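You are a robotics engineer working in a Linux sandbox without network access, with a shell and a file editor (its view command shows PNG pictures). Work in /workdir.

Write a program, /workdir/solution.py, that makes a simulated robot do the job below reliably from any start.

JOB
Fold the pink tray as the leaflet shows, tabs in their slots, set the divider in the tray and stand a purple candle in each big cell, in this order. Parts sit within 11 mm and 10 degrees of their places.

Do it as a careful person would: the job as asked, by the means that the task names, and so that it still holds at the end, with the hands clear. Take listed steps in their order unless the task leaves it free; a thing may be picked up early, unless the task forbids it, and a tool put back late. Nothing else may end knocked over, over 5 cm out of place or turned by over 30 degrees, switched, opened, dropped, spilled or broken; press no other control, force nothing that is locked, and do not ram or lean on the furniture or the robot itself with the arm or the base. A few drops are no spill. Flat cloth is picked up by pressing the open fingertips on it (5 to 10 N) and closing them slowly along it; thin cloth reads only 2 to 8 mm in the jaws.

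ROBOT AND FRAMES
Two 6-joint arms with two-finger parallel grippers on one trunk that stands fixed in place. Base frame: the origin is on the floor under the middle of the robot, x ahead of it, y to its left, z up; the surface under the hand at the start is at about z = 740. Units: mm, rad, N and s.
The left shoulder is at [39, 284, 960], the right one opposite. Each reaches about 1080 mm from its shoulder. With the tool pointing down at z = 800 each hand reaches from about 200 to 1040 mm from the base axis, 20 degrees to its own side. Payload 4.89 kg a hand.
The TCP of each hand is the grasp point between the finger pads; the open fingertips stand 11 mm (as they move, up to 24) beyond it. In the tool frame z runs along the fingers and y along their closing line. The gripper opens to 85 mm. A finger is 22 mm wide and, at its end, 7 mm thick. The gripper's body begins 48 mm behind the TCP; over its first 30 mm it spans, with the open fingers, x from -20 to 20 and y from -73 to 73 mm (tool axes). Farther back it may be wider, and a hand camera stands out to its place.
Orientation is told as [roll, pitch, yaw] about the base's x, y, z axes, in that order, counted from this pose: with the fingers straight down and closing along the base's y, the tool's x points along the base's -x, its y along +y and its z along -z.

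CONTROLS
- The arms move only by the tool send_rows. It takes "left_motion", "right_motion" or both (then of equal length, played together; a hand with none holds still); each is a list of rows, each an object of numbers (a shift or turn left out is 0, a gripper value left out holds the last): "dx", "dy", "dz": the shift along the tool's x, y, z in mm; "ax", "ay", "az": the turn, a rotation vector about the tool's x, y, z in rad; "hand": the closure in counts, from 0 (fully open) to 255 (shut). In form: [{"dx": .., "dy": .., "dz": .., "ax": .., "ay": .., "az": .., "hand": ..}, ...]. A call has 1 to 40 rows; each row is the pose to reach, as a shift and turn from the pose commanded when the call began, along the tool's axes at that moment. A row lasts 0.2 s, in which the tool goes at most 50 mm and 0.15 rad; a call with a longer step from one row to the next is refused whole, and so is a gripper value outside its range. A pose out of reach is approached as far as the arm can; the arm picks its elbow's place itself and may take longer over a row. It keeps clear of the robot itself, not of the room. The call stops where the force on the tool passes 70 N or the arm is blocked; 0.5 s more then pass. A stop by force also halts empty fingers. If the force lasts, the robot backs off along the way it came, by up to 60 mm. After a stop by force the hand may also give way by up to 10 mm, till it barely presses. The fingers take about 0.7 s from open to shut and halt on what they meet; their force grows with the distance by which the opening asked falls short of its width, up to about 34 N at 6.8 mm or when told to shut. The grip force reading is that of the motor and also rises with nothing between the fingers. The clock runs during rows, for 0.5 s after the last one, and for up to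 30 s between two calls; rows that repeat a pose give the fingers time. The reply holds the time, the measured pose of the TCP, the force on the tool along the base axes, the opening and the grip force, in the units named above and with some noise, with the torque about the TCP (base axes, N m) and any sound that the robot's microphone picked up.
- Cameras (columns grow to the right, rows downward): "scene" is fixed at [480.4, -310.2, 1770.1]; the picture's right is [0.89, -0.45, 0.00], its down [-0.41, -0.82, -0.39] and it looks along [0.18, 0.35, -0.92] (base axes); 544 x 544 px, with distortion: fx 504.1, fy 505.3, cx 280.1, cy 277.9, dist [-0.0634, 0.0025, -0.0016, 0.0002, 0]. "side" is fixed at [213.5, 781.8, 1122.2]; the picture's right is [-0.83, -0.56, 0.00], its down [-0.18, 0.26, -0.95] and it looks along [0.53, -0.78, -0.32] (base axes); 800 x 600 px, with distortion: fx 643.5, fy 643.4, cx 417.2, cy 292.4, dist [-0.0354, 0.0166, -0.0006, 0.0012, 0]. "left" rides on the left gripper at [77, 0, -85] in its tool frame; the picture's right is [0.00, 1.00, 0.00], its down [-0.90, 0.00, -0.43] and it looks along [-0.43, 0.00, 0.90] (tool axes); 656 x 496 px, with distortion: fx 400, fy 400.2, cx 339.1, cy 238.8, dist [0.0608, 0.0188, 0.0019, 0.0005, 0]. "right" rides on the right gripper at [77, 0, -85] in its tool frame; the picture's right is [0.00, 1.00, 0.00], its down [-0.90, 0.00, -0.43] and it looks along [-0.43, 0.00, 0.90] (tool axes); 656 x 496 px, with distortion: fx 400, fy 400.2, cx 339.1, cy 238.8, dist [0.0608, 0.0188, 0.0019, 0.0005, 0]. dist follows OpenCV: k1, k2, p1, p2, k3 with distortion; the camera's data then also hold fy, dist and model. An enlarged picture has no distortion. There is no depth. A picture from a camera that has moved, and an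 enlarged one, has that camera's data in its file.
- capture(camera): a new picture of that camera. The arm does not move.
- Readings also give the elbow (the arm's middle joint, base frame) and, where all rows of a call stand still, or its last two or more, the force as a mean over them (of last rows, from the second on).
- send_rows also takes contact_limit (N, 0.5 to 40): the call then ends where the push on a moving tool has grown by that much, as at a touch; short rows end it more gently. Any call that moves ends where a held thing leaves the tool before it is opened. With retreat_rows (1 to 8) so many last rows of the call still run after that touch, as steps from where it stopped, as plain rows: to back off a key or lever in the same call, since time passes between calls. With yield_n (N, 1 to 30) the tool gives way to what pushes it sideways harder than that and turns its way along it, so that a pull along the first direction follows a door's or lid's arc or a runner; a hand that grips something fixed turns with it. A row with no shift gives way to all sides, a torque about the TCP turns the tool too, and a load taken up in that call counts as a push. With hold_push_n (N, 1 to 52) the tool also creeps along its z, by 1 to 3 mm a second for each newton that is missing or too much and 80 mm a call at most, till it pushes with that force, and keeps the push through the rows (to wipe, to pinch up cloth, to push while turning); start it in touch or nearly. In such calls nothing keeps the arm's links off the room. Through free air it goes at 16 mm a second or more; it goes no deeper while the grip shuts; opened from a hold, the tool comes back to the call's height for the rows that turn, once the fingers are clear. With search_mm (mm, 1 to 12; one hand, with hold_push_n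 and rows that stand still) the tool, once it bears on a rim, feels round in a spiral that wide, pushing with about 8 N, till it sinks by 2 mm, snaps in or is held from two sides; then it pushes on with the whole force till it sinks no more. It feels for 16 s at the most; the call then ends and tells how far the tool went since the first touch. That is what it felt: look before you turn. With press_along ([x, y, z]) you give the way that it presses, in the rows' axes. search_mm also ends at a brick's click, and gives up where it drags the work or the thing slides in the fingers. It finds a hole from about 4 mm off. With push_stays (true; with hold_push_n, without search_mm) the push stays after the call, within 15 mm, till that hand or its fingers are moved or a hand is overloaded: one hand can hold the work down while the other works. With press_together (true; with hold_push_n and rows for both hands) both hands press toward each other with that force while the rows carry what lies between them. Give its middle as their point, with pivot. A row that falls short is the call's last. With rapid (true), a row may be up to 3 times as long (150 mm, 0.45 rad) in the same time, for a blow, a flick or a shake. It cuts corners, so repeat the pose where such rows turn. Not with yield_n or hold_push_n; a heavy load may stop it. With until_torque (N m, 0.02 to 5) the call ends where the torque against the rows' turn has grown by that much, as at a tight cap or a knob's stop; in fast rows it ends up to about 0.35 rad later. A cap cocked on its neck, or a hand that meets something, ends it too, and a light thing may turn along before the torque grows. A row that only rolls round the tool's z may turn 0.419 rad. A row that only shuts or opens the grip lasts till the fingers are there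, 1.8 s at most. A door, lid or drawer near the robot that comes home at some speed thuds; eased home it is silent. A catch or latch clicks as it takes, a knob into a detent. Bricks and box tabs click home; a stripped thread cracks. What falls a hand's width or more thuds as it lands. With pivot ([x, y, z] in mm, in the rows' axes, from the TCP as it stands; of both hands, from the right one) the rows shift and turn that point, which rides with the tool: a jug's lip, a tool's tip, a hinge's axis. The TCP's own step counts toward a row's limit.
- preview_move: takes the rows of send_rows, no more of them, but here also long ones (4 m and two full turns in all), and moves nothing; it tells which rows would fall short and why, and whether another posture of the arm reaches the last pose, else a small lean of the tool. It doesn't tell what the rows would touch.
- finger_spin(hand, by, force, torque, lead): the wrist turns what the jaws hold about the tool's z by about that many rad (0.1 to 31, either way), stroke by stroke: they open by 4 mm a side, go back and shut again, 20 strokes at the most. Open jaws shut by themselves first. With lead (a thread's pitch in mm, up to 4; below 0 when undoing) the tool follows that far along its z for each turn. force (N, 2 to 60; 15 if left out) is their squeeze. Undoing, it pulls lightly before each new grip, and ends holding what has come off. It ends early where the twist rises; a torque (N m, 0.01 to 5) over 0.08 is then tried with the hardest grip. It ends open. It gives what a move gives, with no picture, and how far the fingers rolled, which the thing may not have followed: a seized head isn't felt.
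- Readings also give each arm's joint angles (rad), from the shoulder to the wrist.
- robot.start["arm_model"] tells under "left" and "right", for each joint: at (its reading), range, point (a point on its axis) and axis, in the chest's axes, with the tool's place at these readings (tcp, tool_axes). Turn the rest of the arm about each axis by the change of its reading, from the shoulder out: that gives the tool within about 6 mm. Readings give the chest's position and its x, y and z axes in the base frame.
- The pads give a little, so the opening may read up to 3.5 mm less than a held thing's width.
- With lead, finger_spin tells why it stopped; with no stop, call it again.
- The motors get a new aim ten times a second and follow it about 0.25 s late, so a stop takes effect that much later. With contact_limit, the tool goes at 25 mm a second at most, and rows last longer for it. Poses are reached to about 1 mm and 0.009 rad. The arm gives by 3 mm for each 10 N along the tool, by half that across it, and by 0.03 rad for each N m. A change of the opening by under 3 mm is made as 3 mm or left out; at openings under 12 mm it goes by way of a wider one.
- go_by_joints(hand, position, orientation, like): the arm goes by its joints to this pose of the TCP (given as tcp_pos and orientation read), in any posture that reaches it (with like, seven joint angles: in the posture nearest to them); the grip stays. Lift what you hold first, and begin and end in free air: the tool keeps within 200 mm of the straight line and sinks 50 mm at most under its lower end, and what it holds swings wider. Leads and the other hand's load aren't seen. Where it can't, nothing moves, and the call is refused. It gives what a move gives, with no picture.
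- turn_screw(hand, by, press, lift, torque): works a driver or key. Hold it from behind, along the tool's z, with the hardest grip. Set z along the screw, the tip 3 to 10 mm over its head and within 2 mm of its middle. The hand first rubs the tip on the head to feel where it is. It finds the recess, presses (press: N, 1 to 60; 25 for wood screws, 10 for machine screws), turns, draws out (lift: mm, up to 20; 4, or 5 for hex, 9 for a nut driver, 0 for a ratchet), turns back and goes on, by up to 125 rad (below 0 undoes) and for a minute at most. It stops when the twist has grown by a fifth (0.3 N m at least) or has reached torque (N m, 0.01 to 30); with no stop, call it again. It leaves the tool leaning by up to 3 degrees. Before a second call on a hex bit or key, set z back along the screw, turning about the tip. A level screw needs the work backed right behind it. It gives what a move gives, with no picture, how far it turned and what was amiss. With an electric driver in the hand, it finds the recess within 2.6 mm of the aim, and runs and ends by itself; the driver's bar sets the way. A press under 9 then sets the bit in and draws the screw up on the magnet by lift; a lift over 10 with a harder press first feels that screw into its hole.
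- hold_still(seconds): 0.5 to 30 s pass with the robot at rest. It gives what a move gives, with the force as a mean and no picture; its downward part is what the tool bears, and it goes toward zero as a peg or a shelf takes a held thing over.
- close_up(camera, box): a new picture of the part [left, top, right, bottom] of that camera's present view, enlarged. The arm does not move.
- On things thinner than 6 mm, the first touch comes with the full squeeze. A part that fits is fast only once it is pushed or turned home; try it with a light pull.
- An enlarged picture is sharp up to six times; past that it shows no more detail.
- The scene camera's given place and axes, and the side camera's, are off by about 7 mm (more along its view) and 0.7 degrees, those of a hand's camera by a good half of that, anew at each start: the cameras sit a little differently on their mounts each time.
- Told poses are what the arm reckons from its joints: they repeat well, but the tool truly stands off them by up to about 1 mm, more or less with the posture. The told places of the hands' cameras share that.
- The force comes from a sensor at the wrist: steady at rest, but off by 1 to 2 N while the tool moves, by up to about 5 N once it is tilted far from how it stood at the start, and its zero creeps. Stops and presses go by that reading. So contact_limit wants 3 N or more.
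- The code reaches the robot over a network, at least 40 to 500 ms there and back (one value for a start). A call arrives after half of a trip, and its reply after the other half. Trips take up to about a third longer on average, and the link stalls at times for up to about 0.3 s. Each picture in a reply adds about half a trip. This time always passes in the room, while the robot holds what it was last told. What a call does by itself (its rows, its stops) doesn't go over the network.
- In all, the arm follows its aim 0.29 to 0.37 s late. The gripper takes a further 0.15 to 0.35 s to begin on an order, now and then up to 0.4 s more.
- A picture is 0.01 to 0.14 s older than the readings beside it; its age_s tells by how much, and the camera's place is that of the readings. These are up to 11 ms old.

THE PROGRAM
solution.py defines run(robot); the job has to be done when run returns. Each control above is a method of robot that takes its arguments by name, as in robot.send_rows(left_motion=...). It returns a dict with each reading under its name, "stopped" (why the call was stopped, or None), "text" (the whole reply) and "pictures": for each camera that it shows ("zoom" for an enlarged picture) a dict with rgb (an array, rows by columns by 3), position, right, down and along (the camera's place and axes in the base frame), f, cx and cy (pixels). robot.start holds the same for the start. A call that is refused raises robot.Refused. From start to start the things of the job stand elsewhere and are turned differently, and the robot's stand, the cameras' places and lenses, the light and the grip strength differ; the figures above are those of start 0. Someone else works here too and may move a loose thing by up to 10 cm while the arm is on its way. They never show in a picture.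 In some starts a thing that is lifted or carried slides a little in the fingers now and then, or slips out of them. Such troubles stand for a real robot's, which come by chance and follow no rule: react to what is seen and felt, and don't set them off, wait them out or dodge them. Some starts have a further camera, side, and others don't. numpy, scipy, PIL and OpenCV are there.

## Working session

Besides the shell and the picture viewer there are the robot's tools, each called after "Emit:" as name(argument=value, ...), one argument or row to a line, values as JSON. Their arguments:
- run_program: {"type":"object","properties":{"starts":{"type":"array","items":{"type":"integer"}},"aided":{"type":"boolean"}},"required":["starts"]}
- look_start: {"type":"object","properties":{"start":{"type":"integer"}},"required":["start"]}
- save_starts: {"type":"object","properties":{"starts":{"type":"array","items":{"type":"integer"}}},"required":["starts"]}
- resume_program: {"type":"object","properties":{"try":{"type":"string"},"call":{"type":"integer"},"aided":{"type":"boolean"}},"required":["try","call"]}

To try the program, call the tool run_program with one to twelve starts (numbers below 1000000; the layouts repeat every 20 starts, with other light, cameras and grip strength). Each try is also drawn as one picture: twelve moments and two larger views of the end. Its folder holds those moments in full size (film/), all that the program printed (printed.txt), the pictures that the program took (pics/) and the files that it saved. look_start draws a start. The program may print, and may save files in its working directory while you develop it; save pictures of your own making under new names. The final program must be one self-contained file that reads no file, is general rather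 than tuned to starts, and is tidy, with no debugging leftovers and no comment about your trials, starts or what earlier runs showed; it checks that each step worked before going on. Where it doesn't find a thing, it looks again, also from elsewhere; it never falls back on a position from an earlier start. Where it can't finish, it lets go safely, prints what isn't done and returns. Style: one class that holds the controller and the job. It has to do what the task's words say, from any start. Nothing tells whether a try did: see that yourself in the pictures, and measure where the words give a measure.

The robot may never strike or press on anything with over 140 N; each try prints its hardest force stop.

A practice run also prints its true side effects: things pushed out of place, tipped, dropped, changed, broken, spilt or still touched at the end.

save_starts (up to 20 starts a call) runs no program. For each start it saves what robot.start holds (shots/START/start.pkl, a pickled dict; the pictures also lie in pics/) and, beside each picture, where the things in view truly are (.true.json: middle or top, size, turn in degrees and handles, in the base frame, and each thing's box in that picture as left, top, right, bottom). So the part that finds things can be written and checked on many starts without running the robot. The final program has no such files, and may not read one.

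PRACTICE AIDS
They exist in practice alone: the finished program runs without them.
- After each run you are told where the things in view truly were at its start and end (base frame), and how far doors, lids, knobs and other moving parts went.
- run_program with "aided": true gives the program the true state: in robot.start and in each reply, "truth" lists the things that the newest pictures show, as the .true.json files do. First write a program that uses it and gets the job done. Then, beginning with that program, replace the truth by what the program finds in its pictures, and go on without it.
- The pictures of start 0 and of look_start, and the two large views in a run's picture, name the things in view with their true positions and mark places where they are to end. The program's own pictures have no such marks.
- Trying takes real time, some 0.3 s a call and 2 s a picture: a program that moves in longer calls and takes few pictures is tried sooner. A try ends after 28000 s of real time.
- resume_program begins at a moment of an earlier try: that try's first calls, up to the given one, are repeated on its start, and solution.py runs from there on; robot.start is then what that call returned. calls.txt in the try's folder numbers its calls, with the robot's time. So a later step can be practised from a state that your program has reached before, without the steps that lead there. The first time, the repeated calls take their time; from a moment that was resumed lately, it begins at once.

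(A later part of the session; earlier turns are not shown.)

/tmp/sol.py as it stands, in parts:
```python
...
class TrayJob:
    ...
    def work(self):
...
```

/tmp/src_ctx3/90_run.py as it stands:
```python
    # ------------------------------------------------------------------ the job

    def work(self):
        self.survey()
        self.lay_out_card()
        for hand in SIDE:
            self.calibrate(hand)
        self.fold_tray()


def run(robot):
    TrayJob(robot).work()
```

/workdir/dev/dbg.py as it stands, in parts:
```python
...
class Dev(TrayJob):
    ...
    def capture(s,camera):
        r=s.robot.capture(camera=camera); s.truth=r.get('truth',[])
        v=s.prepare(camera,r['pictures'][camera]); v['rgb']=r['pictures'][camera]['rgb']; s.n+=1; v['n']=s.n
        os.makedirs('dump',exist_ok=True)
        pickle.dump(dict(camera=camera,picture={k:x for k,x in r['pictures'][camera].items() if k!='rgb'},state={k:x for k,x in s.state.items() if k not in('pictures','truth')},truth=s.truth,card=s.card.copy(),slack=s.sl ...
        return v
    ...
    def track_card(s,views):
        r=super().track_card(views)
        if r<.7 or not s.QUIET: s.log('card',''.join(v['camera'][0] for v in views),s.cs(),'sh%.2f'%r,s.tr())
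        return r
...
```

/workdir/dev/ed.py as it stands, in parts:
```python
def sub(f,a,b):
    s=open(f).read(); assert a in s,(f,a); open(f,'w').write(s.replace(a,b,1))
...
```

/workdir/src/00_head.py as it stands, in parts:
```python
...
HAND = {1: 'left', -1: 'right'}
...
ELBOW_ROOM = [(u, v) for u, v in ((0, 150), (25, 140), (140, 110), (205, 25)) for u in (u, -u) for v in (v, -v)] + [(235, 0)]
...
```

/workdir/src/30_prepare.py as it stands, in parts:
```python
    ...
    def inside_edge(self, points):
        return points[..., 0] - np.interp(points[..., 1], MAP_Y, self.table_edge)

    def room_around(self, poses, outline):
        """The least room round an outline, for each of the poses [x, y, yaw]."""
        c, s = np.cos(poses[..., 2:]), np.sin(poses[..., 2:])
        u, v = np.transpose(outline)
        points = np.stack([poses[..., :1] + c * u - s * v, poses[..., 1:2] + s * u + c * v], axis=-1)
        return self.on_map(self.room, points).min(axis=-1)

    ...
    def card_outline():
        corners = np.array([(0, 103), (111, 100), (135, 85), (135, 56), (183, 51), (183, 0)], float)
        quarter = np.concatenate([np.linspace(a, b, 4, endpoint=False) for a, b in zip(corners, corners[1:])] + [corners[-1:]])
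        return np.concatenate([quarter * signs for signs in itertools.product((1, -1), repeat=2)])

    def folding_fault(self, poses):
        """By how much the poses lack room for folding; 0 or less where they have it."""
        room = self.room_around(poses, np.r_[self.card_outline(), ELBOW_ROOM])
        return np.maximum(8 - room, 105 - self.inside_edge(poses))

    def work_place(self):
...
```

```bash
cd /workdir; cat src/40_fold.py
```

```text
    # ------------------------------------------------------------------ folding

    def inspect(self, joint_groups=()):
        """Brings both hands to their posts and reads the card's state from both sides."""
        for hand in SIDE:
            self.rise(hand, 120)
        self.go_both({hand: [self.watch_post(side)] * 2 for hand, side in SIDE.items()})
        views = [self.capture(hand) for hand in SIDE]
        for _ in range(2):
            for joints, choices in joint_groups:
                self.read_folds(views, joints, choices)
            share = self.track_card(views)
        return share

    def hold(self, side, u=0.0, v=0.0, heading=None):
        """Pins the tray's floor down with one hand; the other then sees exactly where it lies."""
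        hand, lean = HAND[side], 25 * DEG
        heading = side * np.pi / 2 if heading is None else heading

        def spot(z, pace):
            return self.tip_at(u, v, z + FINGER_HALF_WIDTH * np.sin(lean), heading, lean=lean, pace=pace)

        self.go(hand, spot(110, 40), spot(65, 40))
        if self.move({hand: [spot(9, 10)]}, contact_limit=8):
            raise RuntimeError('something lies where the floor should be')
        free = self.force(hand)[2]
        self.go(hand, spot(-10, 4), rest=2)
        before = self.card.copy()
        share = self.track_card([self.capture(HAND[-side])])
        if self.force(hand)[2] - free < 12 or share < 0.4 or np.linalg.norm(self.card[:2] - before[:2]) > 15:
            raise RuntimeError('the tray is not held')

    def carry_edge(self, hand, place, edge, outward, first, last, overhangs=False):
        """Presses the square side of the fingertips against a panel's cut edge and carries it up by friction.

        edge(angle) is the edge's (distance from the tray's middle, height); place(distance, height,
        pace) the waypoint with the fingers' side there. Where the edge overhangs the table, the
        fingers go lower and push only lightly, lest the card buckle downward.
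        """
        angles = first + np.array([1, 2, 3, 4, 5.5, 7, 9, 12, 16, 20, 25, 30, 36, 42, 48, 54, 60, 66, 72]) * DEG
        angles = np.r_[angles[angles < last - DEG], last]
        depth, pushes = (7, [4]) if overhangs else (1, [12, 15, 18])
        overlap = depth + min(6.0, first / DEG / 4)

        def against(angle, bite, pace=6):
            distance, height = edge(angle)
            eased = np.interp(angle, [25 * DEG, 55 * DEG], [0, push / 8])
            return place(distance - bite + eased, max(height - overlap, -depth), pace)

        self.go(hand, place(edge(first)[0] + 20, 100, 40))
        for push in pushes:
            self.go(hand, place(edge(first)[0] + 7, edge(first)[1] + 10, 30), against(first, -6, 3), rest=1)
            free, bite = self.force(hand) @ outward, push / 3.4
            if first > 25 * DEG:
                return self.go(hand, *[against(angle, bite) for angle in angles])
            for _ in range(5):
                self.go(hand, against(first, bite, 2), rest=2)
                missing = push - (self.force(hand) @ outward - free)
                if abs(missing) < 2:
                    break
                bite += np.clip(missing / 2.6, -2, 2)
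            self.go(hand, *[against(angle, bite) for angle in angles[:10]], rest=1)
            if overhangs or self.force(hand) @ outward - free > 2.5:
                return self.go(hand, *[against(angle, bite) for angle in angles[10:]])
        raise RuntimeError('the edge slipped off the finger')

    def raise_wall(self, side):
        """Lifts a long wall and bends it well past upright, so that it springs back to about upright."""
        hand, heading = HAND[side], side * np.pi / 2
        self.hold(-side, v=-side * 8)

        def place(v, z, pace, lean=0.0):
            return self.tip_at(0, side * (v + FINGER_HALF_WIDTH * np.cos(lean)), z - FINGER_HALF_WIDTH * np.sin(lean),
                               heading, lean=lean, pace=pace)

        def push(degrees):
            c, s = np.cos(degrees * DEG), np.sin(degrees * DEG)
            return place(WALL_HINGE + 32 * c + s, 1 + 32 * s - c, 6, np.interp(degrees, [90, 130], [0, 15 * DEG]))

        start = max(self.card[WALL_AT[side]], 0)
        if start < 55 * DEG:
            self.carry_edge(hand, place, lambda a: (WALL_HINGE + WALL_HEIGHT * np.cos(a), WALL_HEIGHT * np.sin(a)),
                            self.toward(self.card[2] + heading), start, 60 * DEG)
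        else:
            self.go(hand, place(100, 100, 40), place(95, 33, 20))
        self.go(hand, place(70, 36, 6), *map(push, np.linspace(90, 143, 10)), rest=1)
        self.robot.hold_still(seconds=15)
        self.go(hand, *map(push, np.linspace(143, 90, 6)), place(80, 36, 10), place(90, 100, 30))

    def fold_ears(self, side):
        """Sweeps the wall's ears inward and pinches each against the wall, so that it stays square to it."""
        hand = HAND[side]
        self.hold(-side, v=-side * 8)
        for end in (1, -1):
            if self.card[EAR_AT[side, end]] > 60 * DEG:
                continue

            def place(u, v, z=15, opening=40, pace=6):
                return self.tip_at(end * u, side * (v + opening / 2), z, np.pi, opening, pace=pace)

            def sweep(degrees, z=15, pace=6):
                c, s = np.cos(degrees * DEG), np.sin(degrees * DEG)
                radius = np.interp(degrees, [0, 90, 91, 180], [24, 35, 27, 30])
                return place(EAR_HINGE + radius * c + s + FINGER_HALF_WIDTH, 58 - radius * s + c + 8 * (degrees <= 90), z, pace=pace)

            pinch = [place(66, 57 - opening, opening=opening) for opening in (40, 32, 24, 17)]
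            self.go(hand, place(115, 82, 100, pace=40), place(115, 82, pace=25), *map(sweep, range(0, 136, 15)), *pinch, rest=3)
            self.go(hand, *pinch[::-1], rest=2)
            self.go(hand, *[sweep(degrees, pace=20) for degrees in (135, 120, 105, 90, 70)], sweep(70, 100, 40))

    def close_end(self, end):
        """Rolls an end wall over the ears and presses and pinches it till its tabs click into their slots."""
        hand, other, heading = HAND[end], HAND[-end], end * np.pi / 2
        self.hold(-end, u=-end * 35, heading=heading + 135 * DEG)

        def place(u, z, pace, opening=0.0):
            return self.tip_at(end * (u + FINGER_THICKNESS + opening / 2), 0, z, heading, opening, pace=pace)

        def press(v, z, pace):
            lean = 40 * DEG
            return self.tip_at(end * 82, -end * (v - FINGER_HALF_WIDTH * np.cos(lean)), z + FINGER_HALF_WIDTH * np.sin(lean),
                               -heading, lean=lean, pace=pace)

        def edge(angle):
            return (END_HINGE + END_HEIGHT + END_TOP * np.cos(angle / 2) + END_INNER * np.cos(angle),
                    END_TOP * np.sin(angle / 2) + END_INNER * np.sin(angle))

        def side_on(u, z, pace):
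            return self.tip_at(end * (u + FINGER_HALF_WIDTH), 0, z, np.pi, pace=pace)

        raised = max(self.card[END_AT[end]] + 2 * self.card[ROLL_AT[end]], 0)
        if raised < 17 * DEG:
            self.carry_edge(hand, side_on, edge, end * self.toward(self.card[2]), raised, 78 * DEG, overhangs=end < 0)
            self.go(hand, side_on(160, 52, 40), side_on(190, 45, 40), place(190, 45, 40), place(190, 4, 40))
        else:
            self.go(hand, place(190, 120, 40), place(190, 4, 30))
        try:
            self.go(hand, *[place(u, z, 5, opening) for u, z, opening in ROLL_OVER], rest=1)
            self.go(hand, *[place(u, z, 5, opening) for u, z, opening in TURN_DOWN for _ in range(4)])
            self.go(hand, place(74.5, 6, 5, 4), rest=5)
            if self.clicks < 2:
                self.go(hand, place(70, 6, 5, 12), rest=5)
                self.rise(other, 110)
                self.go(other, press(110, 110, 40), press(40, 65, 25), press(40, 55, 5))
                for z, (u, opening) in itertools.product((36, 31, 26), ((74.5, 4), (70, 12))):
                    if self.clicks < 2:
                        self.go(other, press(40, z, 3), rest=2)
                        self.go(hand, place(u, 6, 5, opening), rest=5)
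                self.go(other, press(40, 62, 6), press(120, 120, 30))
        finally:
            self.move({hand: [self.aim[hand] + (60, 10)] * 4})

    def fold_tray(self):
        """Goes through the leaflet's steps. Each is checked in new pictures and repeated if need be."""
        walls, ears = [(a,) for a in (83, 70, 60, 50, 40, 30, 20, 10, 0)], [(a,) for a in (87, 45, 20, 0)]
        open_ends = list(itertools.product((0, 20, 40, 60, 75), (0, 15, 30, 50, 70)))
        self.inspect()
        for side in (1, -1):
            self.fold_until(self.raise_wall, side, [WALL_AT[side]], 72, lambda: [([WALL_AT[side]], walls)])
        for side in (-1, 1):
            joints = [EAR_AT[side, end] for end in (1, -1)]
            self.fold_until(self.fold_ears, side, joints, 60, lambda: [([joint], ears) for joint in joints])
        for end in (1, -1):
            self.clicks, joints = 0, [END_AT[end], ROLL_AT[end]]
            self.fold_until(self.close_end, end, joints, 80, lambda: [(joints, [(90, 90)] * (self.clicks > 0) + open_ends)])
            joints += [WALL_AT[1], WALL_AT[-1], EAR_AT[1, end], EAR_AT[-1, end]]
            self.card[joints], self.slack[joints] = 91 * DEG, 0

    def fold_until(self, action, which, joints, degrees, choices):
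        """Repeats a fold till the pictures show its joints bent that far. choices() lists how they may stand."""
        for _ in range(5):
            if self.folding_fault(self.card[:3]) > 15 or abs(self.card[2]) > 20 * DEG:
                self.lay_out_card()
                self.inspect()
            self.attempt(action, which)
            self.inspect(choices())
            if np.all(self.card[joints] > degrees * DEG) and (self.clicks or action != self.close_end):
                return
        raise RuntimeError(f'"{action.__name__.replace("_", " ")}" failed five times')
```

```bash
cd /workdir; cat src/50_pack.py src/90_run.py; cat dev/dbg.py dev/mk.sh dev/lg.sh
```

```text
    # ------------------------------------------------------------------ picking and placing

    def stretch(self, hand, *places):
        return max(np.linalg.norm((place - self.base[hand])[:2]) for place in places)

    def choose_hand(self, thing, goal):
        """The hand that reaches both places best, else the one nearer the thing. The other makes way."""
        hand = min(SIDE, key=lambda hand: self.stretch(hand, thing, goal))
        if self.stretch(hand, thing, goal) > UPRIGHT_REACH:
            hand = min(SIDE, key=lambda hand: self.stretch(hand, thing))
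        self.park(HAND[-SIDE[hand]], (max if hand == 'right' else min)(thing[1], goal[1]))
        return hand

    def clearance(self, waypoint):
        """The least gap between the hand at a waypoint and what stands on the table."""
        position, axes, opening, _ = waypoint
        boxes = np.r_[self.gripper_boxes(opening), [list(itertools.product(*box)) for box in HAND_BOXES]]
        points = np.concatenate([(boxes[:, :, None] * t + boxes[:, None] * (1 - t)).reshape(-1, 3) for t in (0.25, 0.5)])
        points = position + points @ axes.T
        gaps = [np.min(points[:, 2] - TABLE - self.on_map(self.relief, points))]
        return min(gaps + [np.linalg.norm(points - candle, axis=1).min() - 26 for candle in self.candles])

    def first_possible(self, hand, waypoints):
        """The first of the waypoints where the hand has room, and that it reaches from above."""
        roomy = (waypoint for waypoint in waypoints if self.in_reach(hand, *waypoint[:2]) and self.clearance(waypoint) > 0)
        for position, axes, opening, pace in itertools.islice(roomy, 30):
            if self.can_reach(hand, (position + 80 * UP, axes, None, pace), (position, axes, None, pace)):
                return position, axes, opening, pace
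        return None

    def free_spots(self, hand, radius):
        """Bare places on the table that the hand reaches, the nearest to the tray first."""
        spots = np.stack(np.meshgrid(MAP_X[::15], MAP_Y[::15], TABLE), axis=-1).reshape(-1, 3)
        room = self.on_map(CELL * ndimage.distance_transform_edt(self.relief == 0), spots)
        room = np.min([room, self.inside_edge(spots) - 30] + [np.linalg.norm(spots - candle, axis=1) - 30 for candle in self.candles], axis=0)
        tray = self.on_card(0, 0)
        filler = min(SIDE, key=lambda hand: self.stretch(hand, tray))
        spots = [spot for spot in spots[room > radius] if self.stretch(hand, spot) < UPRIGHT_REACH - 60]
        return sorted(spots, key=lambda spot: np.linalg.norm(spot - tray) + 0.5 * self.stretch(hand, spot)
                      + 10 * max(self.stretch(filler, spot) - UPRIGHT_REACH + 60, 0))

    def take(self, hand, grasp, width, has_moved):
        """Goes down onto a thing, after a last look at it, grips it and lifts it over everything else."""
        position, axes, opening, _ = grasp

        def short_of(distance, pace):
            return position - distance * axes[:, 2], axes, opening, pace

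        if has_moved(self.look(hand, short_of(75, 45))):
            raise RuntimeError('it has been moved')
        self.go(hand, short_of(30, 20))
        if self.move({hand: [short_of(0, 4)]}, contact_limit=5) and np.linalg.norm(self.aim[hand][0] - position) > 4:
            raise RuntimeError('the fingers met something')
        self.go(hand, self.aim[hand] + (max(width - 12, 0), 5), rest=3)
        if abs(self.opening(hand) - width + 1) > 4:
            self.go(hand, self.aim[hand] + (opening, 5), rest=3)
            raise RuntimeError('the fingers missed it')
        self.carrier = hand
        self.go(hand, (self.aim[hand][0] + 15 * UP, axes, None, 8))
        self.rise(hand, 95, pace=20)

    def held(self, hand, thing):
        """A thing's middle and axes in the tool frame."""
        position, axes = self.aim[hand]
        return (thing[:3] - position) @ axes, axes.T @ self.axes_of(thing)

    def carried(self, hand, held):
        """The pose in which the hand now has what it holds."""
        position, axes = self.aim[hand]
        return self.as_pose(position + axes @ held[0], axes @ held[1])

    @staticmethod
    def bringing(held, middle, axes, pace=35):
        """The waypoint that gives the held thing this middle and these axes."""
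        tool = axes @ held[1].T
        return middle - tool @ held[0], tool, None, pace

    def lower(self, hand, release, guarded, pace=2.5):
        """Lowers what the hand holds to the waypoint, feeling for the last part. Returns how far above it stopped."""
        position, axes, _, _ = release
        self.go(hand, (position + guarded * UP, axes, None, 15), rest=1)
        self.move({hand: [(position - 4 * UP, axes, None, pace)]}, contact_limit=4)
        return self.pose(hand)[0][2] - position[2]

    def let_go(self, hand, opening):
        self.carrier = None
        self.go(hand, self.aim[hand] + (opening, 5), rest=3)
        self.go(hand, (self.aim[hand][0] + 30 * UP, self.aim[hand][1], None, 12))
        self.rise(hand, 120)

    def put_aside(self, hand):
        """Puts whatever the hand holds on a bare place."""
        self.rise(hand, 95)
        position, axes = self.aim[hand]
        for spot in self.free_spots(hand, 50 if self.opening(hand) > 20 else 110)[:1]:
            position = np.r_[spot[:2], position[2]]
        self.go(hand, (position, axes, None, 35))
        self.lower(hand, (np.r_[position[:2], TABLE + 8 - self.tip_length(0) * axes[2, 2]], axes, None, 0), 85, pace=4)
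        self.let_go(hand, self.opening(hand) + 20)

    # ------------------------------------------------------------------ the divider

    def divider_grasps(self, hand):
        """Ways to pinch the middle of a short strip, the handiest first."""
        axes, grasps = self.axes_of(self.divider), []
        for end, side in itertools.product((1, -1), repeat=2):
            tool = axes @ self.attitude(side * np.pi / 2)
            tip = self.divider[:3] + axes @ [end * STRIP_AT, 0, 6 - DIVIDER_HALF[2]]
            grasps.append((tip - self.tip_length(0) * tool[:, 2], tool, 26, 0))
        return sorted(grasps, key=lambda grasp: self.stretch(hand, grasp[0] + 200 * grasp[1][:, 0]))

    def set_divider(self):
        hand = self.choose_hand(self.divider[:3], self.on_card(0, 0))
        views = self.look_around(hand, self.divider[:3], 260)
        self.divider, share = self.find_divider(views)
        grasp = self.first_possible(hand, self.divider_grasps(hand))
        if share < 0.3 or not grasp:
            raise RuntimeError('the divider is not there, or cannot be gripped')

        def has_moved(view):
            divider, now = self.fit_divider([view], self.divider, (10, 10, 0, 0.1, 0, 0))
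            return now < share / 2 or np.linalg.norm(divider[:3] - self.divider[:3]) > 5

        self.take(hand, grasp, 2 * STRIP_HALF, has_moved)
        held = ((self.divider[:3] - grasp[0]) @ grasp[1], grasp[1].T @ self.axes_of(self.divider))
        half_turn = np.pi * (held[1][0, 1] * SIDE[hand] < 0)

        def over_tray(bottom, u=0.0, v=0.0):
            return self.bringing(held, self.on_card(u, v, bottom + DIVIDER_HALF[2]), self.turn((self.card[2] + half_turn) * UP))

        self.go(hand, over_tray(85))
        for u, v in ((0, 0), (0, 0), (0, 1.5), (0, -1.5), (1.5, 0), (-1.5, 0)):
            view = self.look(hand, over_tray(RIM + 16))
            held = self.held(hand, self.check_held_divider(view, self.carried(hand, held)))
            if self.lower(hand, over_tray(FLOOR, u, v), RIM + 4) < 5:
                return self.let_go(hand, 22)
        raise RuntimeError('the divider did not go into the tray')

    def check_held_divider(self, view, divider):
        """Finds the tray under the held divider, and how the divider sits in the fingers."""
        before = self.card[:2].copy()
        if self.track_card([view]) < 0.4 or np.linalg.norm(self.card[:2] - before) > 15:
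            raise RuntimeError('the tray has been moved')
        divider, share = self.fit_over_tray([view], divider, (20, 10, 5, 3))
        if share < 0.3:
            raise RuntimeError('the divider is not in the fingers')
        return divider

    def fit_over_tray(self, views, guess, reaches, spread=(3, 3, 4, 0.03, 0.08, 0.08)):
        """Fits the divider where it is seen against the tray."""
        return self.fit(views, self.divider_faces, 'not pink', guess, spread, reaches)

    def seat(self, u=0.0, v=0.0):
        """The pose of the divider when it lies in the tray."""
        return np.r_[self.on_card(u, v, FLOOR + DIVIDER_HALF[2]), self.card[2], 0, 0]

    def check_divider(self):
        """Looks whether the divider lies on the tray's floor, and notes how far it is off the middle."""
        hand = self.choose_hand(self.on_card(0, 0), self.on_card(0, 0))
        views = self.look_around(hand, self.on_card(0, 0, 20), 260, ahead=25)
        if self.track_card(views) < 0.4:
            raise RuntimeError('the tray is not where it was')
        seat = self.seat()
        divider, share = self.fit_over_tray(views, seat, (8, 5, 3, 3))
        if share < 0.3 or np.linalg.norm(divider[:3] - seat[:3]) > 6 or np.linalg.norm(divider[3:] - seat[3:]) > 5 * DEG:
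            raise RuntimeError('the divider does not lie in the tray')
        self.divider_offset = ((divider[:3] - seat[:3]) @ self.turn(self.card[2] * UP))[:2]

    # ------------------------------------------------------------------ the candles

    def cell(self, index, z=0.0):
        u, v = self.divider_offset
        return self.on_card(CELLS[index] + (u / 2 if CELLS[index] else u), v, z)

    def candle_grasps(self, hand, candle):
        """Ways to grip a candle, the best first: from its top, across it so as to stand it up, or just to turn it."""
        axis = self.axes_of(candle)[:, 2]
        axis = UP if axis[2] > np.cos(6 * DEG) else axis
        heading, behind = np.arctan2(axis[1], axis[0]), self.bearing(hand, candle[:3]) + np.pi
        from_top = [self.turn(self.tilt_onto(axis)) @ self.attitude(behind + swing * DEG)
                    for swing in sorted(range(-165, 166, 15), key=abs) if axis[2] > np.cos(45 * DEG)]
        across = [self.attitude(heading + (side < 0) * np.pi, side * lean * DEG) for side in (1, -1) for lean in (30, 20, 10, 0, -10)]
        for tool in from_top + sorted(across, key=lambda tool: tool[:, 2] @ axis + (tool[:, 0] @ axis < -0.6)):
            on_top = -tool[:, 2] @ axis > np.cos(NEARLY_ALONG)
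            for depth in (-1.5,) if on_top else (10, 3):
                yield candle[:3] + 4 * axis + (depth - self.tip_length(CANDLE_WIDTH)) * tool[:, 2], tool, 58, 0

    def candle_releases(self, hand, held):
        """Ways to put the held candle on a bare place: upright or nearly so, else lying handily."""
        spots = self.free_spots(hand, 50)[:40:2]
        camera_side = np.arctan2(held[1][0, 1], held[1][0, 0])
        wrist = -held[1][2]
        spin = np.arctan2(wrist[1], wrist[0]) if np.hypot(*wrist[:2]) > 0.1 else camera_side
        for tilt, spot, swing, side in itertools.product((0, 10, 20, 88), spots, (90, 65, 115), (-1, 1)):
            heading = self.bearing(hand, spot) + side * SIDE[hand] * swing * DEG
            axes = self.turn(tilt * DEG * np.cross(UP, self.toward(heading))) @ self.turn((heading + np.pi - spin) * UP)
            lowest = np.concatenate(self.candle_faces(self.as_pose(np.zeros(3), axes)))[:, 2].min() - 1
            position, tool, _, pace = self.bringing(held, spot - lowest * UP, axes)
            yield position, tool, 58, pace

    def check_held_candle(self, hand, held, view):
        """How the candle now sits in the fingers."""
        if self.opening(hand) < CANDLE_WIDTH - 7:
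            self.carrier = None
            raise RuntimeError('the candle is not in the fingers')
        for tilt in (0, 0.2):
            candle, share = self.fit_candle([view], self.carried(hand, held), (3, 3, 3, 0, tilt, tilt), (25, 12, 6, 4))
            if share > 0.35:
                return self.held(hand, candle)
        return held

    def move_candle(self, middle, index):
        """Stands the candle in the cell, or first on the table if it has to be gripped anew."""
        hand = self.choose_hand(middle, self.cell(index))
        views = self.look_around(hand, middle, 220)
        near = [seen for seen in self.search_candles(views) if np.linalg.norm(seen - middle) < 30]
        candle, share = self.find_candle(views, near[0]) if near else (None, 0.0)
        if share < 0.3:
            raise RuntimeError('the candle is not there')
        self.candles = [other for other in self.candles if other is not middle]
        grasp = self.first_possible(hand, self.candle_grasps(hand, candle))
        if not grasp:
            raise RuntimeError('the candle cannot be gripped')

        def has_moved(view):
            now, fits = self.fit_candle([view], candle, (8, 8, 0, 0, 0, 0))
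            return fits < 0.2 or np.linalg.norm(now[:3] - candle[:3]) > 4

        self.take(hand, grasp, CANDLE_WIDTH, has_moved)
        held = ((candle[:3] - grasp[0]) @ grasp[1], grasp[1].T @ self.axes_of(candle))
        if -held[1][2, 2] > np.cos(NEARLY_ALONG) and self.stretch(hand, self.cell(index)) < UPRIGHT_REACH:
            return self.stand_in_cell(hand, held, index)
        held = self.check_held_candle(hand, held, self.capture(hand))
        release = self.first_possible(hand, self.candle_releases(hand, held))
        if not release:
            raise RuntimeError('there is no place to stand the candle up')
        self.go(hand, (release[0] + 85 * UP, release[1], None, 35))
        self.lower(hand, release, 15)
        self.let_go(hand, 62)

    def stand_in_cell(self, hand, held, index):
        def standing(foot):
            tool = self.attitude(self.card[2] + np.pi)
            axis = tool @ held[1][:, 2]
            upright = self.turn(-self.tilt_onto(axis)) if axis[2] < np.cos(4 * DEG) else np.eye(3)
            return self.bringing(held, foot + CANDLE_FOOT * UP, upright @ tool @ held[1])

        for _ in range(3):
            view = self.look(hand, standing(self.on_card(max(CELLS[index], 0), 0, RIM + 25)))
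            held = self.check_held_candle(hand, held, view)
            seat = self.seat(*self.divider_offset)
            divider, share = self.fit_over_tray([view], seat, (20, 10, 5, 3), (6, 6, 0, 0.05, 0, 0))
            if share < 0.4:
                raise RuntimeError('the tray has been moved')
            self.card[:3] += (divider - seat)[[0, 1, 3]]
            self.go(hand, standing(self.cell(index, RIM + 12)))
            if self.lower(hand, standing(self.cell(index, FLOOR)), 26) < 7:
                return self.let_go(hand, 54)
            self.rise(hand, RIM + 45)
        raise RuntimeError('the candle did not go into its cell')

    def is_filled(self, views, index):
        """Whether a candle is seen to stand in the cell: its heart is over the middle, at the right height."""
        place = self.cell(index, FLOOR + CANDLE_FOOT + CANDLE_HEART)
        seen = [(view, self.heart_seen(view, place)) for view in views]
        seen = [(view, pixel) for view, pixel in seen if pixel is not None]
        if len(seen) < 2:
            return False
        heart = least_squares(lambda point: np.concatenate([self.project(view, point) - pixel for view, pixel in seen]),
                              place, loss='soft_l1').x
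        return np.linalg.norm((heart - place)[:2]) < 10 and abs(heart[2] - place[2]) < 7

    # ------------------------------------------------------------------ the job

    def attempt(self, action, *arguments):
        """Tries an action. After trouble nothing is left in the hands, so that the robot can look anew."""
        try:
            action(*arguments)
            return True
        except (RuntimeError, self.robot.Refused) as trouble:
            print(f'{action.__name__.replace("_", " ")}: {trouble}')
            if self.carrier and action != self.put_aside:
                self.attempt(self.put_aside, self.carrier)
            return False

    def make_tray(self):
        self.survey()
        self.lay_out_card()
        for hand in SIDE:
            self.calibrate(hand)
        self.fold_tray()

    def put_in_divider(self):
        for tries in range(6):
            if self.attempt(self.survey, tries > 1):
                self.attempt(self.set_divider)
                if self.attempt(self.check_divider):
                    return
        raise RuntimeError('six tries failed')

    def put_in_candles(self):
        failures = 0
        for _ in range(16):
            views = self.survey(widely=failures > 0)
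            empty = [index for index in range(len(CELLS)) if not self.is_filled(views, index)]
            if not empty:
                return
            if failures > 5:
                break
            filled = [self.cell(index, 26) for index in range(len(CELLS)) if index not in empty]
            loose = [candle for candle in self.candles if all(np.linalg.norm(candle - cell) > 22 for cell in filled)]
            loose.sort(key=lambda candle: np.linalg.norm(candle - self.on_card(0, 0)))
            done = loose and self.attempt(self.move_candle, loose[failures // 2 % len(loose)], empty[0])
            failures = 0 if done else failures + 1
        raise RuntimeError(f'{len(empty)} of the big cells have no candle')

    def work(self):
        steps = [(self.make_tray, 'folding the tray'), (self.put_in_divider, 'setting the divider in it'),
                 (self.put_in_candles, 'standing the candles in it')]
        while steps and self.attempt(steps[0][0]):
            steps.pop(0)
        for hand in SIDE:
            self.rise(hand, 120)
        for hand in SIDE:
            self.attempt(self.park, hand, self.card[1])
        print('Not done: ' + ', '.join(name for _, name in steps) + '.' if steps else 'The job is done.')


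def run(robot):
    TrayJob(robot).work()


# ---- development only
import time, pickle, os
np.set_printoptions(precision=1,suppress=True,linewidth=170)
class Dev(TrayJob):
    truth=[]; n=0; VERBOSE=False; QUIET=True
    LIMIT=1e9
    def log(s,*a):
        with open('log.txt','a') as f: print('%4.0f'%s.state['time_s'],*a,file=f)
        if s.state['time_s']>s.LIMIT: print('LIMIT'); os._exit(0)
    def capture(s,camera):
        r=s.robot.capture(camera=camera); s.truth=r.get('truth',[])
        v=s.prepare(camera,r['pictures'][camera]); v['rgb']=r['pictures'][camera]['rgb']; s.n+=1; v['n']=s.n
        os.makedirs('dump',exist_ok=True)
        pickle.dump(dict(camera=camera,picture={k:x for k,x in r['pictures'][camera].items() if k!='rgb'},state={k:x for k,x in s.state.items() if k not in('pictures','truth')},truth=s.truth,card=s.card.copy(),slack=s.slack.copy(),divider=s.divider,divider_offset=s.divider_offset,mount={k:m.copy() for k,m in s.mount.items()}),open('dump/%03d.pkl'%s.n,'wb'))
        return v
    def tr(s):
        o=[]
        for t in s.truth:
            if 'now' in t and abs(t['now'])>.5: o.append('%s=%.0f'%(''.join(w[0] for w in t['name'].split()[2:]),t['now']))
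            elif t['name']=='pink tray': o.append('@%.0f,%.0f,%.0f/%.0f'%(*t['centre'],t['yaw']))
        return ' '.join(sorted(o))
    def cs(s): return '%s %.1f %s'%(s.card[:2],s.card[2]/DEG,' '.join('%.0f'%a for a in s.card[3:]/DEG) if s.card[3:].any() else '')
    def move(s,paths,**o):
        r=super().move(paths,**o)
        if r and 'contact_limit' not in o: s.log('STOP',list(paths),r[:110])
        if s.VERBOSE:
            for h in paths:
                p,R=s.pose(h); T=s.turn(s.card[2]*UP)
                s.log('  ',h[0],(p+R[:,2]*s.tip_length(s.opening(h))-s.on_card(0,0))@T,'err',(p-s.aim[h][0])@T,'F',s.force(h)@T,'w%.1f'%s.opening(h),'clk',s.clicks)
        return r
    def track_card(s,views):
        r=super().track_card(views)
        if r<.7 or not s.QUIET: s.log('card',''.join(v['camera'][0] for v in views),s.cs(),'sh%.2f'%r,s.tr())
        return r
    def survey(s,*a,**k):
        r=super().survey(*a,**k); s.log('survey div',s.divider[:3],'cand',*[c[:2] for c in s.candles])
        if not s.mount['left'].any(): s.log('edge',s.table_edge[350],'goal',s.work_place(),'fault %.0f'%s.folding_fault(s.work_place()))
        return r
    def err(s,name,x,up=0):
        T=[t for t in s.truth if t['name']==name]; c=x[:3]+up*s.axes_of(x)[:,2]
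        if not T: return '%s unseen'%c
        t=min(T,key=lambda t:np.linalg.norm(c-t['centre']))
        return '%s err%s tilt %.0f/%d'%(t['centre'],c-t['centre'],np.hypot(*x[4:6])/DEG,t['tilt'])+(' dyaw %.1f'%(s.wrap(x[3]-t['yaw']*DEG,np.pi)/DEG) if not up else ' h%.0f'%(np.arctan2(-x[4],x[5])/DEG))
    def find_divider(s,views):
        r=super().find_divider(views)
        if len(views)==3: s.log('divider',s.err('card divider',r[0]),'sh%.2f'%r[1])
        return r
    def find_candle(s,views,m):
        r=super().find_candle(views,m); s.log('candle',s.err('blossom candle',r[0],5),'sh%.2f'%r[1]); return r
    def fit_candle(s,views,g,*a):
        r=super().fit_candle(views,g,*a)
        if len(views)==1: s.log(' recheck',r[0][:3]-g[:3],s.err('blossom candle',r[0],5),'sh%.2f'%r[1],'w%.1f'%s.opening(views[0]['camera']))
        return r
    def lower(s,hand,*a,**k):
        r=super().lower(hand,*a,**k); s.log(' lower',hand,'%.1f'%r,s.force(hand)); return r
    def first_possible(s,hand,w):
        r=super().first_possible(hand,w)
        if r: s.log(' pose',hand,r[0],'wrist',-r[1][:,2],'cam',r[1][:,0],'clear %.0f'%s.clearance(r))
        return r
    def is_filled(s,views,i):
        r=super().is_filled(views,i); T=s.turn(s.card[2]*UP)
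        if r: s.log('filled',i,*['%s t%d'%((t['centre']-s.cell(i))@T,t['tilt']) for t in s.truth if t['name']=='blossom candle' and np.linalg.norm(t['centre']-s.cell(i,22))<25])
        return r
    def can_reach(s,hand,*w):
        poses=s.interpolate(hand,[(p,a,None,40) for p,a,_,_ in w],stride=5)
        t=s.robot.preview_move(**{hand+'_motion':s.rows(hand,poses)})['text']
        if 'fall short' in t: s.log(' no reach',hand,w[-1][0],-w[-1][1][:,2],len(poses),t[:130])
        return 'fall short' not in t
    def fit(s,*a,**k):
        r=super().fit(*a,**k)
        if k.get('calibrate'): s.log('calib',len(a[0]),r[0][:2],'%.2f'%(r[0][2]/DEG),r[0][13:16],r[0][16:]/DEG,'sh%.2f'%r[1],s.tr())
        if a[2]=='not pink': s.log(' divfit',r[0][:3]-a[3][:3],s.err('card divider',r[0]),'sh%.2f'%r[1])
        return r
    def attempt(s,action,*a):
        s.log('>>',action.__name__,*a)
        def act(*a):
            try: action(*a)
            except (RuntimeError,s.robot.Refused) as e: s.log('!!',action.__name__,str(e)[:150]); raise
        act.__name__=action.__name__
        return super().attempt(action if action==s.put_aside else act,*a)
    def inspect(s,*a):
        r=super().inspect(*a); s.log('insp',s.cs(),'sh%.2f'%r,s.tr(),'clk',s.clicks); return r
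def run(robot):
    j=Dev(robot)
    j.work()
def restore(j,run,n):
    import glob
    d=pickle.load(open(glob.glob('/workdir/runs/%03d_*'%run)[0]+'/dump/%03d.pkl'%n,'rb')) if isinstance(run,int) else pickle.load(open('/workdir/runs/'+run+'/dump/%03d.pkl'%n,'rb'))
    j.card=d['card']; j.mount=d['mount']; j.slack=d.get('slack',j.slack); j.divider=d.get('divider'); j.divider_offset=d.get('divider_offset')
    j.room=np.full((len(MAP_X),len(MAP_Y)),100.); j.table_edge=np.full(len(MAP_Y),400.)
#!/bin/bash
cat /workdir/src/[0-9]*.py "$@" > /workdir/solution.py
python -m py_compile /workdir/solution.py
#!/bin/bash
# merged verbose log of the newest run
d=$(ls -d /workdir/runs/* | tail -1); echo $d; cut -c1-200 $d/log.txt | awk '{ if ($0 ~ /^ *[0-9]+        /) {$1=""; printf " |%s", $0} else printf "\n%s",$0 }' | sed 's/err \[[^]]*\]//; s/  */ /g'
```

```bash
cd /workdir; cat dev/ed.py; python - <<'E'
import sys; sys.path.insert(0,'dev')
from ed import sub
sub('src/30_prepare.py','''        """By how much the poses lack room for folding; 0 or less where they have it."""
        room = self.room_around(poses, np.r_[self.card_outline(), ELBOW_ROOM])
        return np.maximum(8 - room, 105 - self.inside_edge(poses))
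''','''        """By how much the poses miss a place for folding, with room round it and the near end overhanging."""
        room = self.room_around(poses, np.r_[self.card_outline(), ELBOW_ROOM])
        return np.maximum(8 - room, np.abs(self.inside_edge(poses) - 128) - 23)
''')
sub('src/40_fold.py','''        share = self.track_card([self.capture(HAND[-side])])
        if self.force''','''        share = self.track_card([self.capture(HAND[-side])])
        self.card[3:] = before[3:]
        if self.force''')
E
cat > /tmp/x.py <<'E'
def run(robot):
    j=Dev(robot); j.LIMIT=1400; j.work()
E
dev/mk.sh dev/dbg.py /tmp/x.py
```

```text
def sub(f,a,b):
    s=open(f).read(); assert a in s,(f,a); open(f,'w').write(s.replace(a,b,1))
def between(f,a,b,new):
    s=open(f).read(); i=s.index(a); k=s.index(b,i) if b else len(s); open(f,'w').write(s[:i]+new+s[k:])
```

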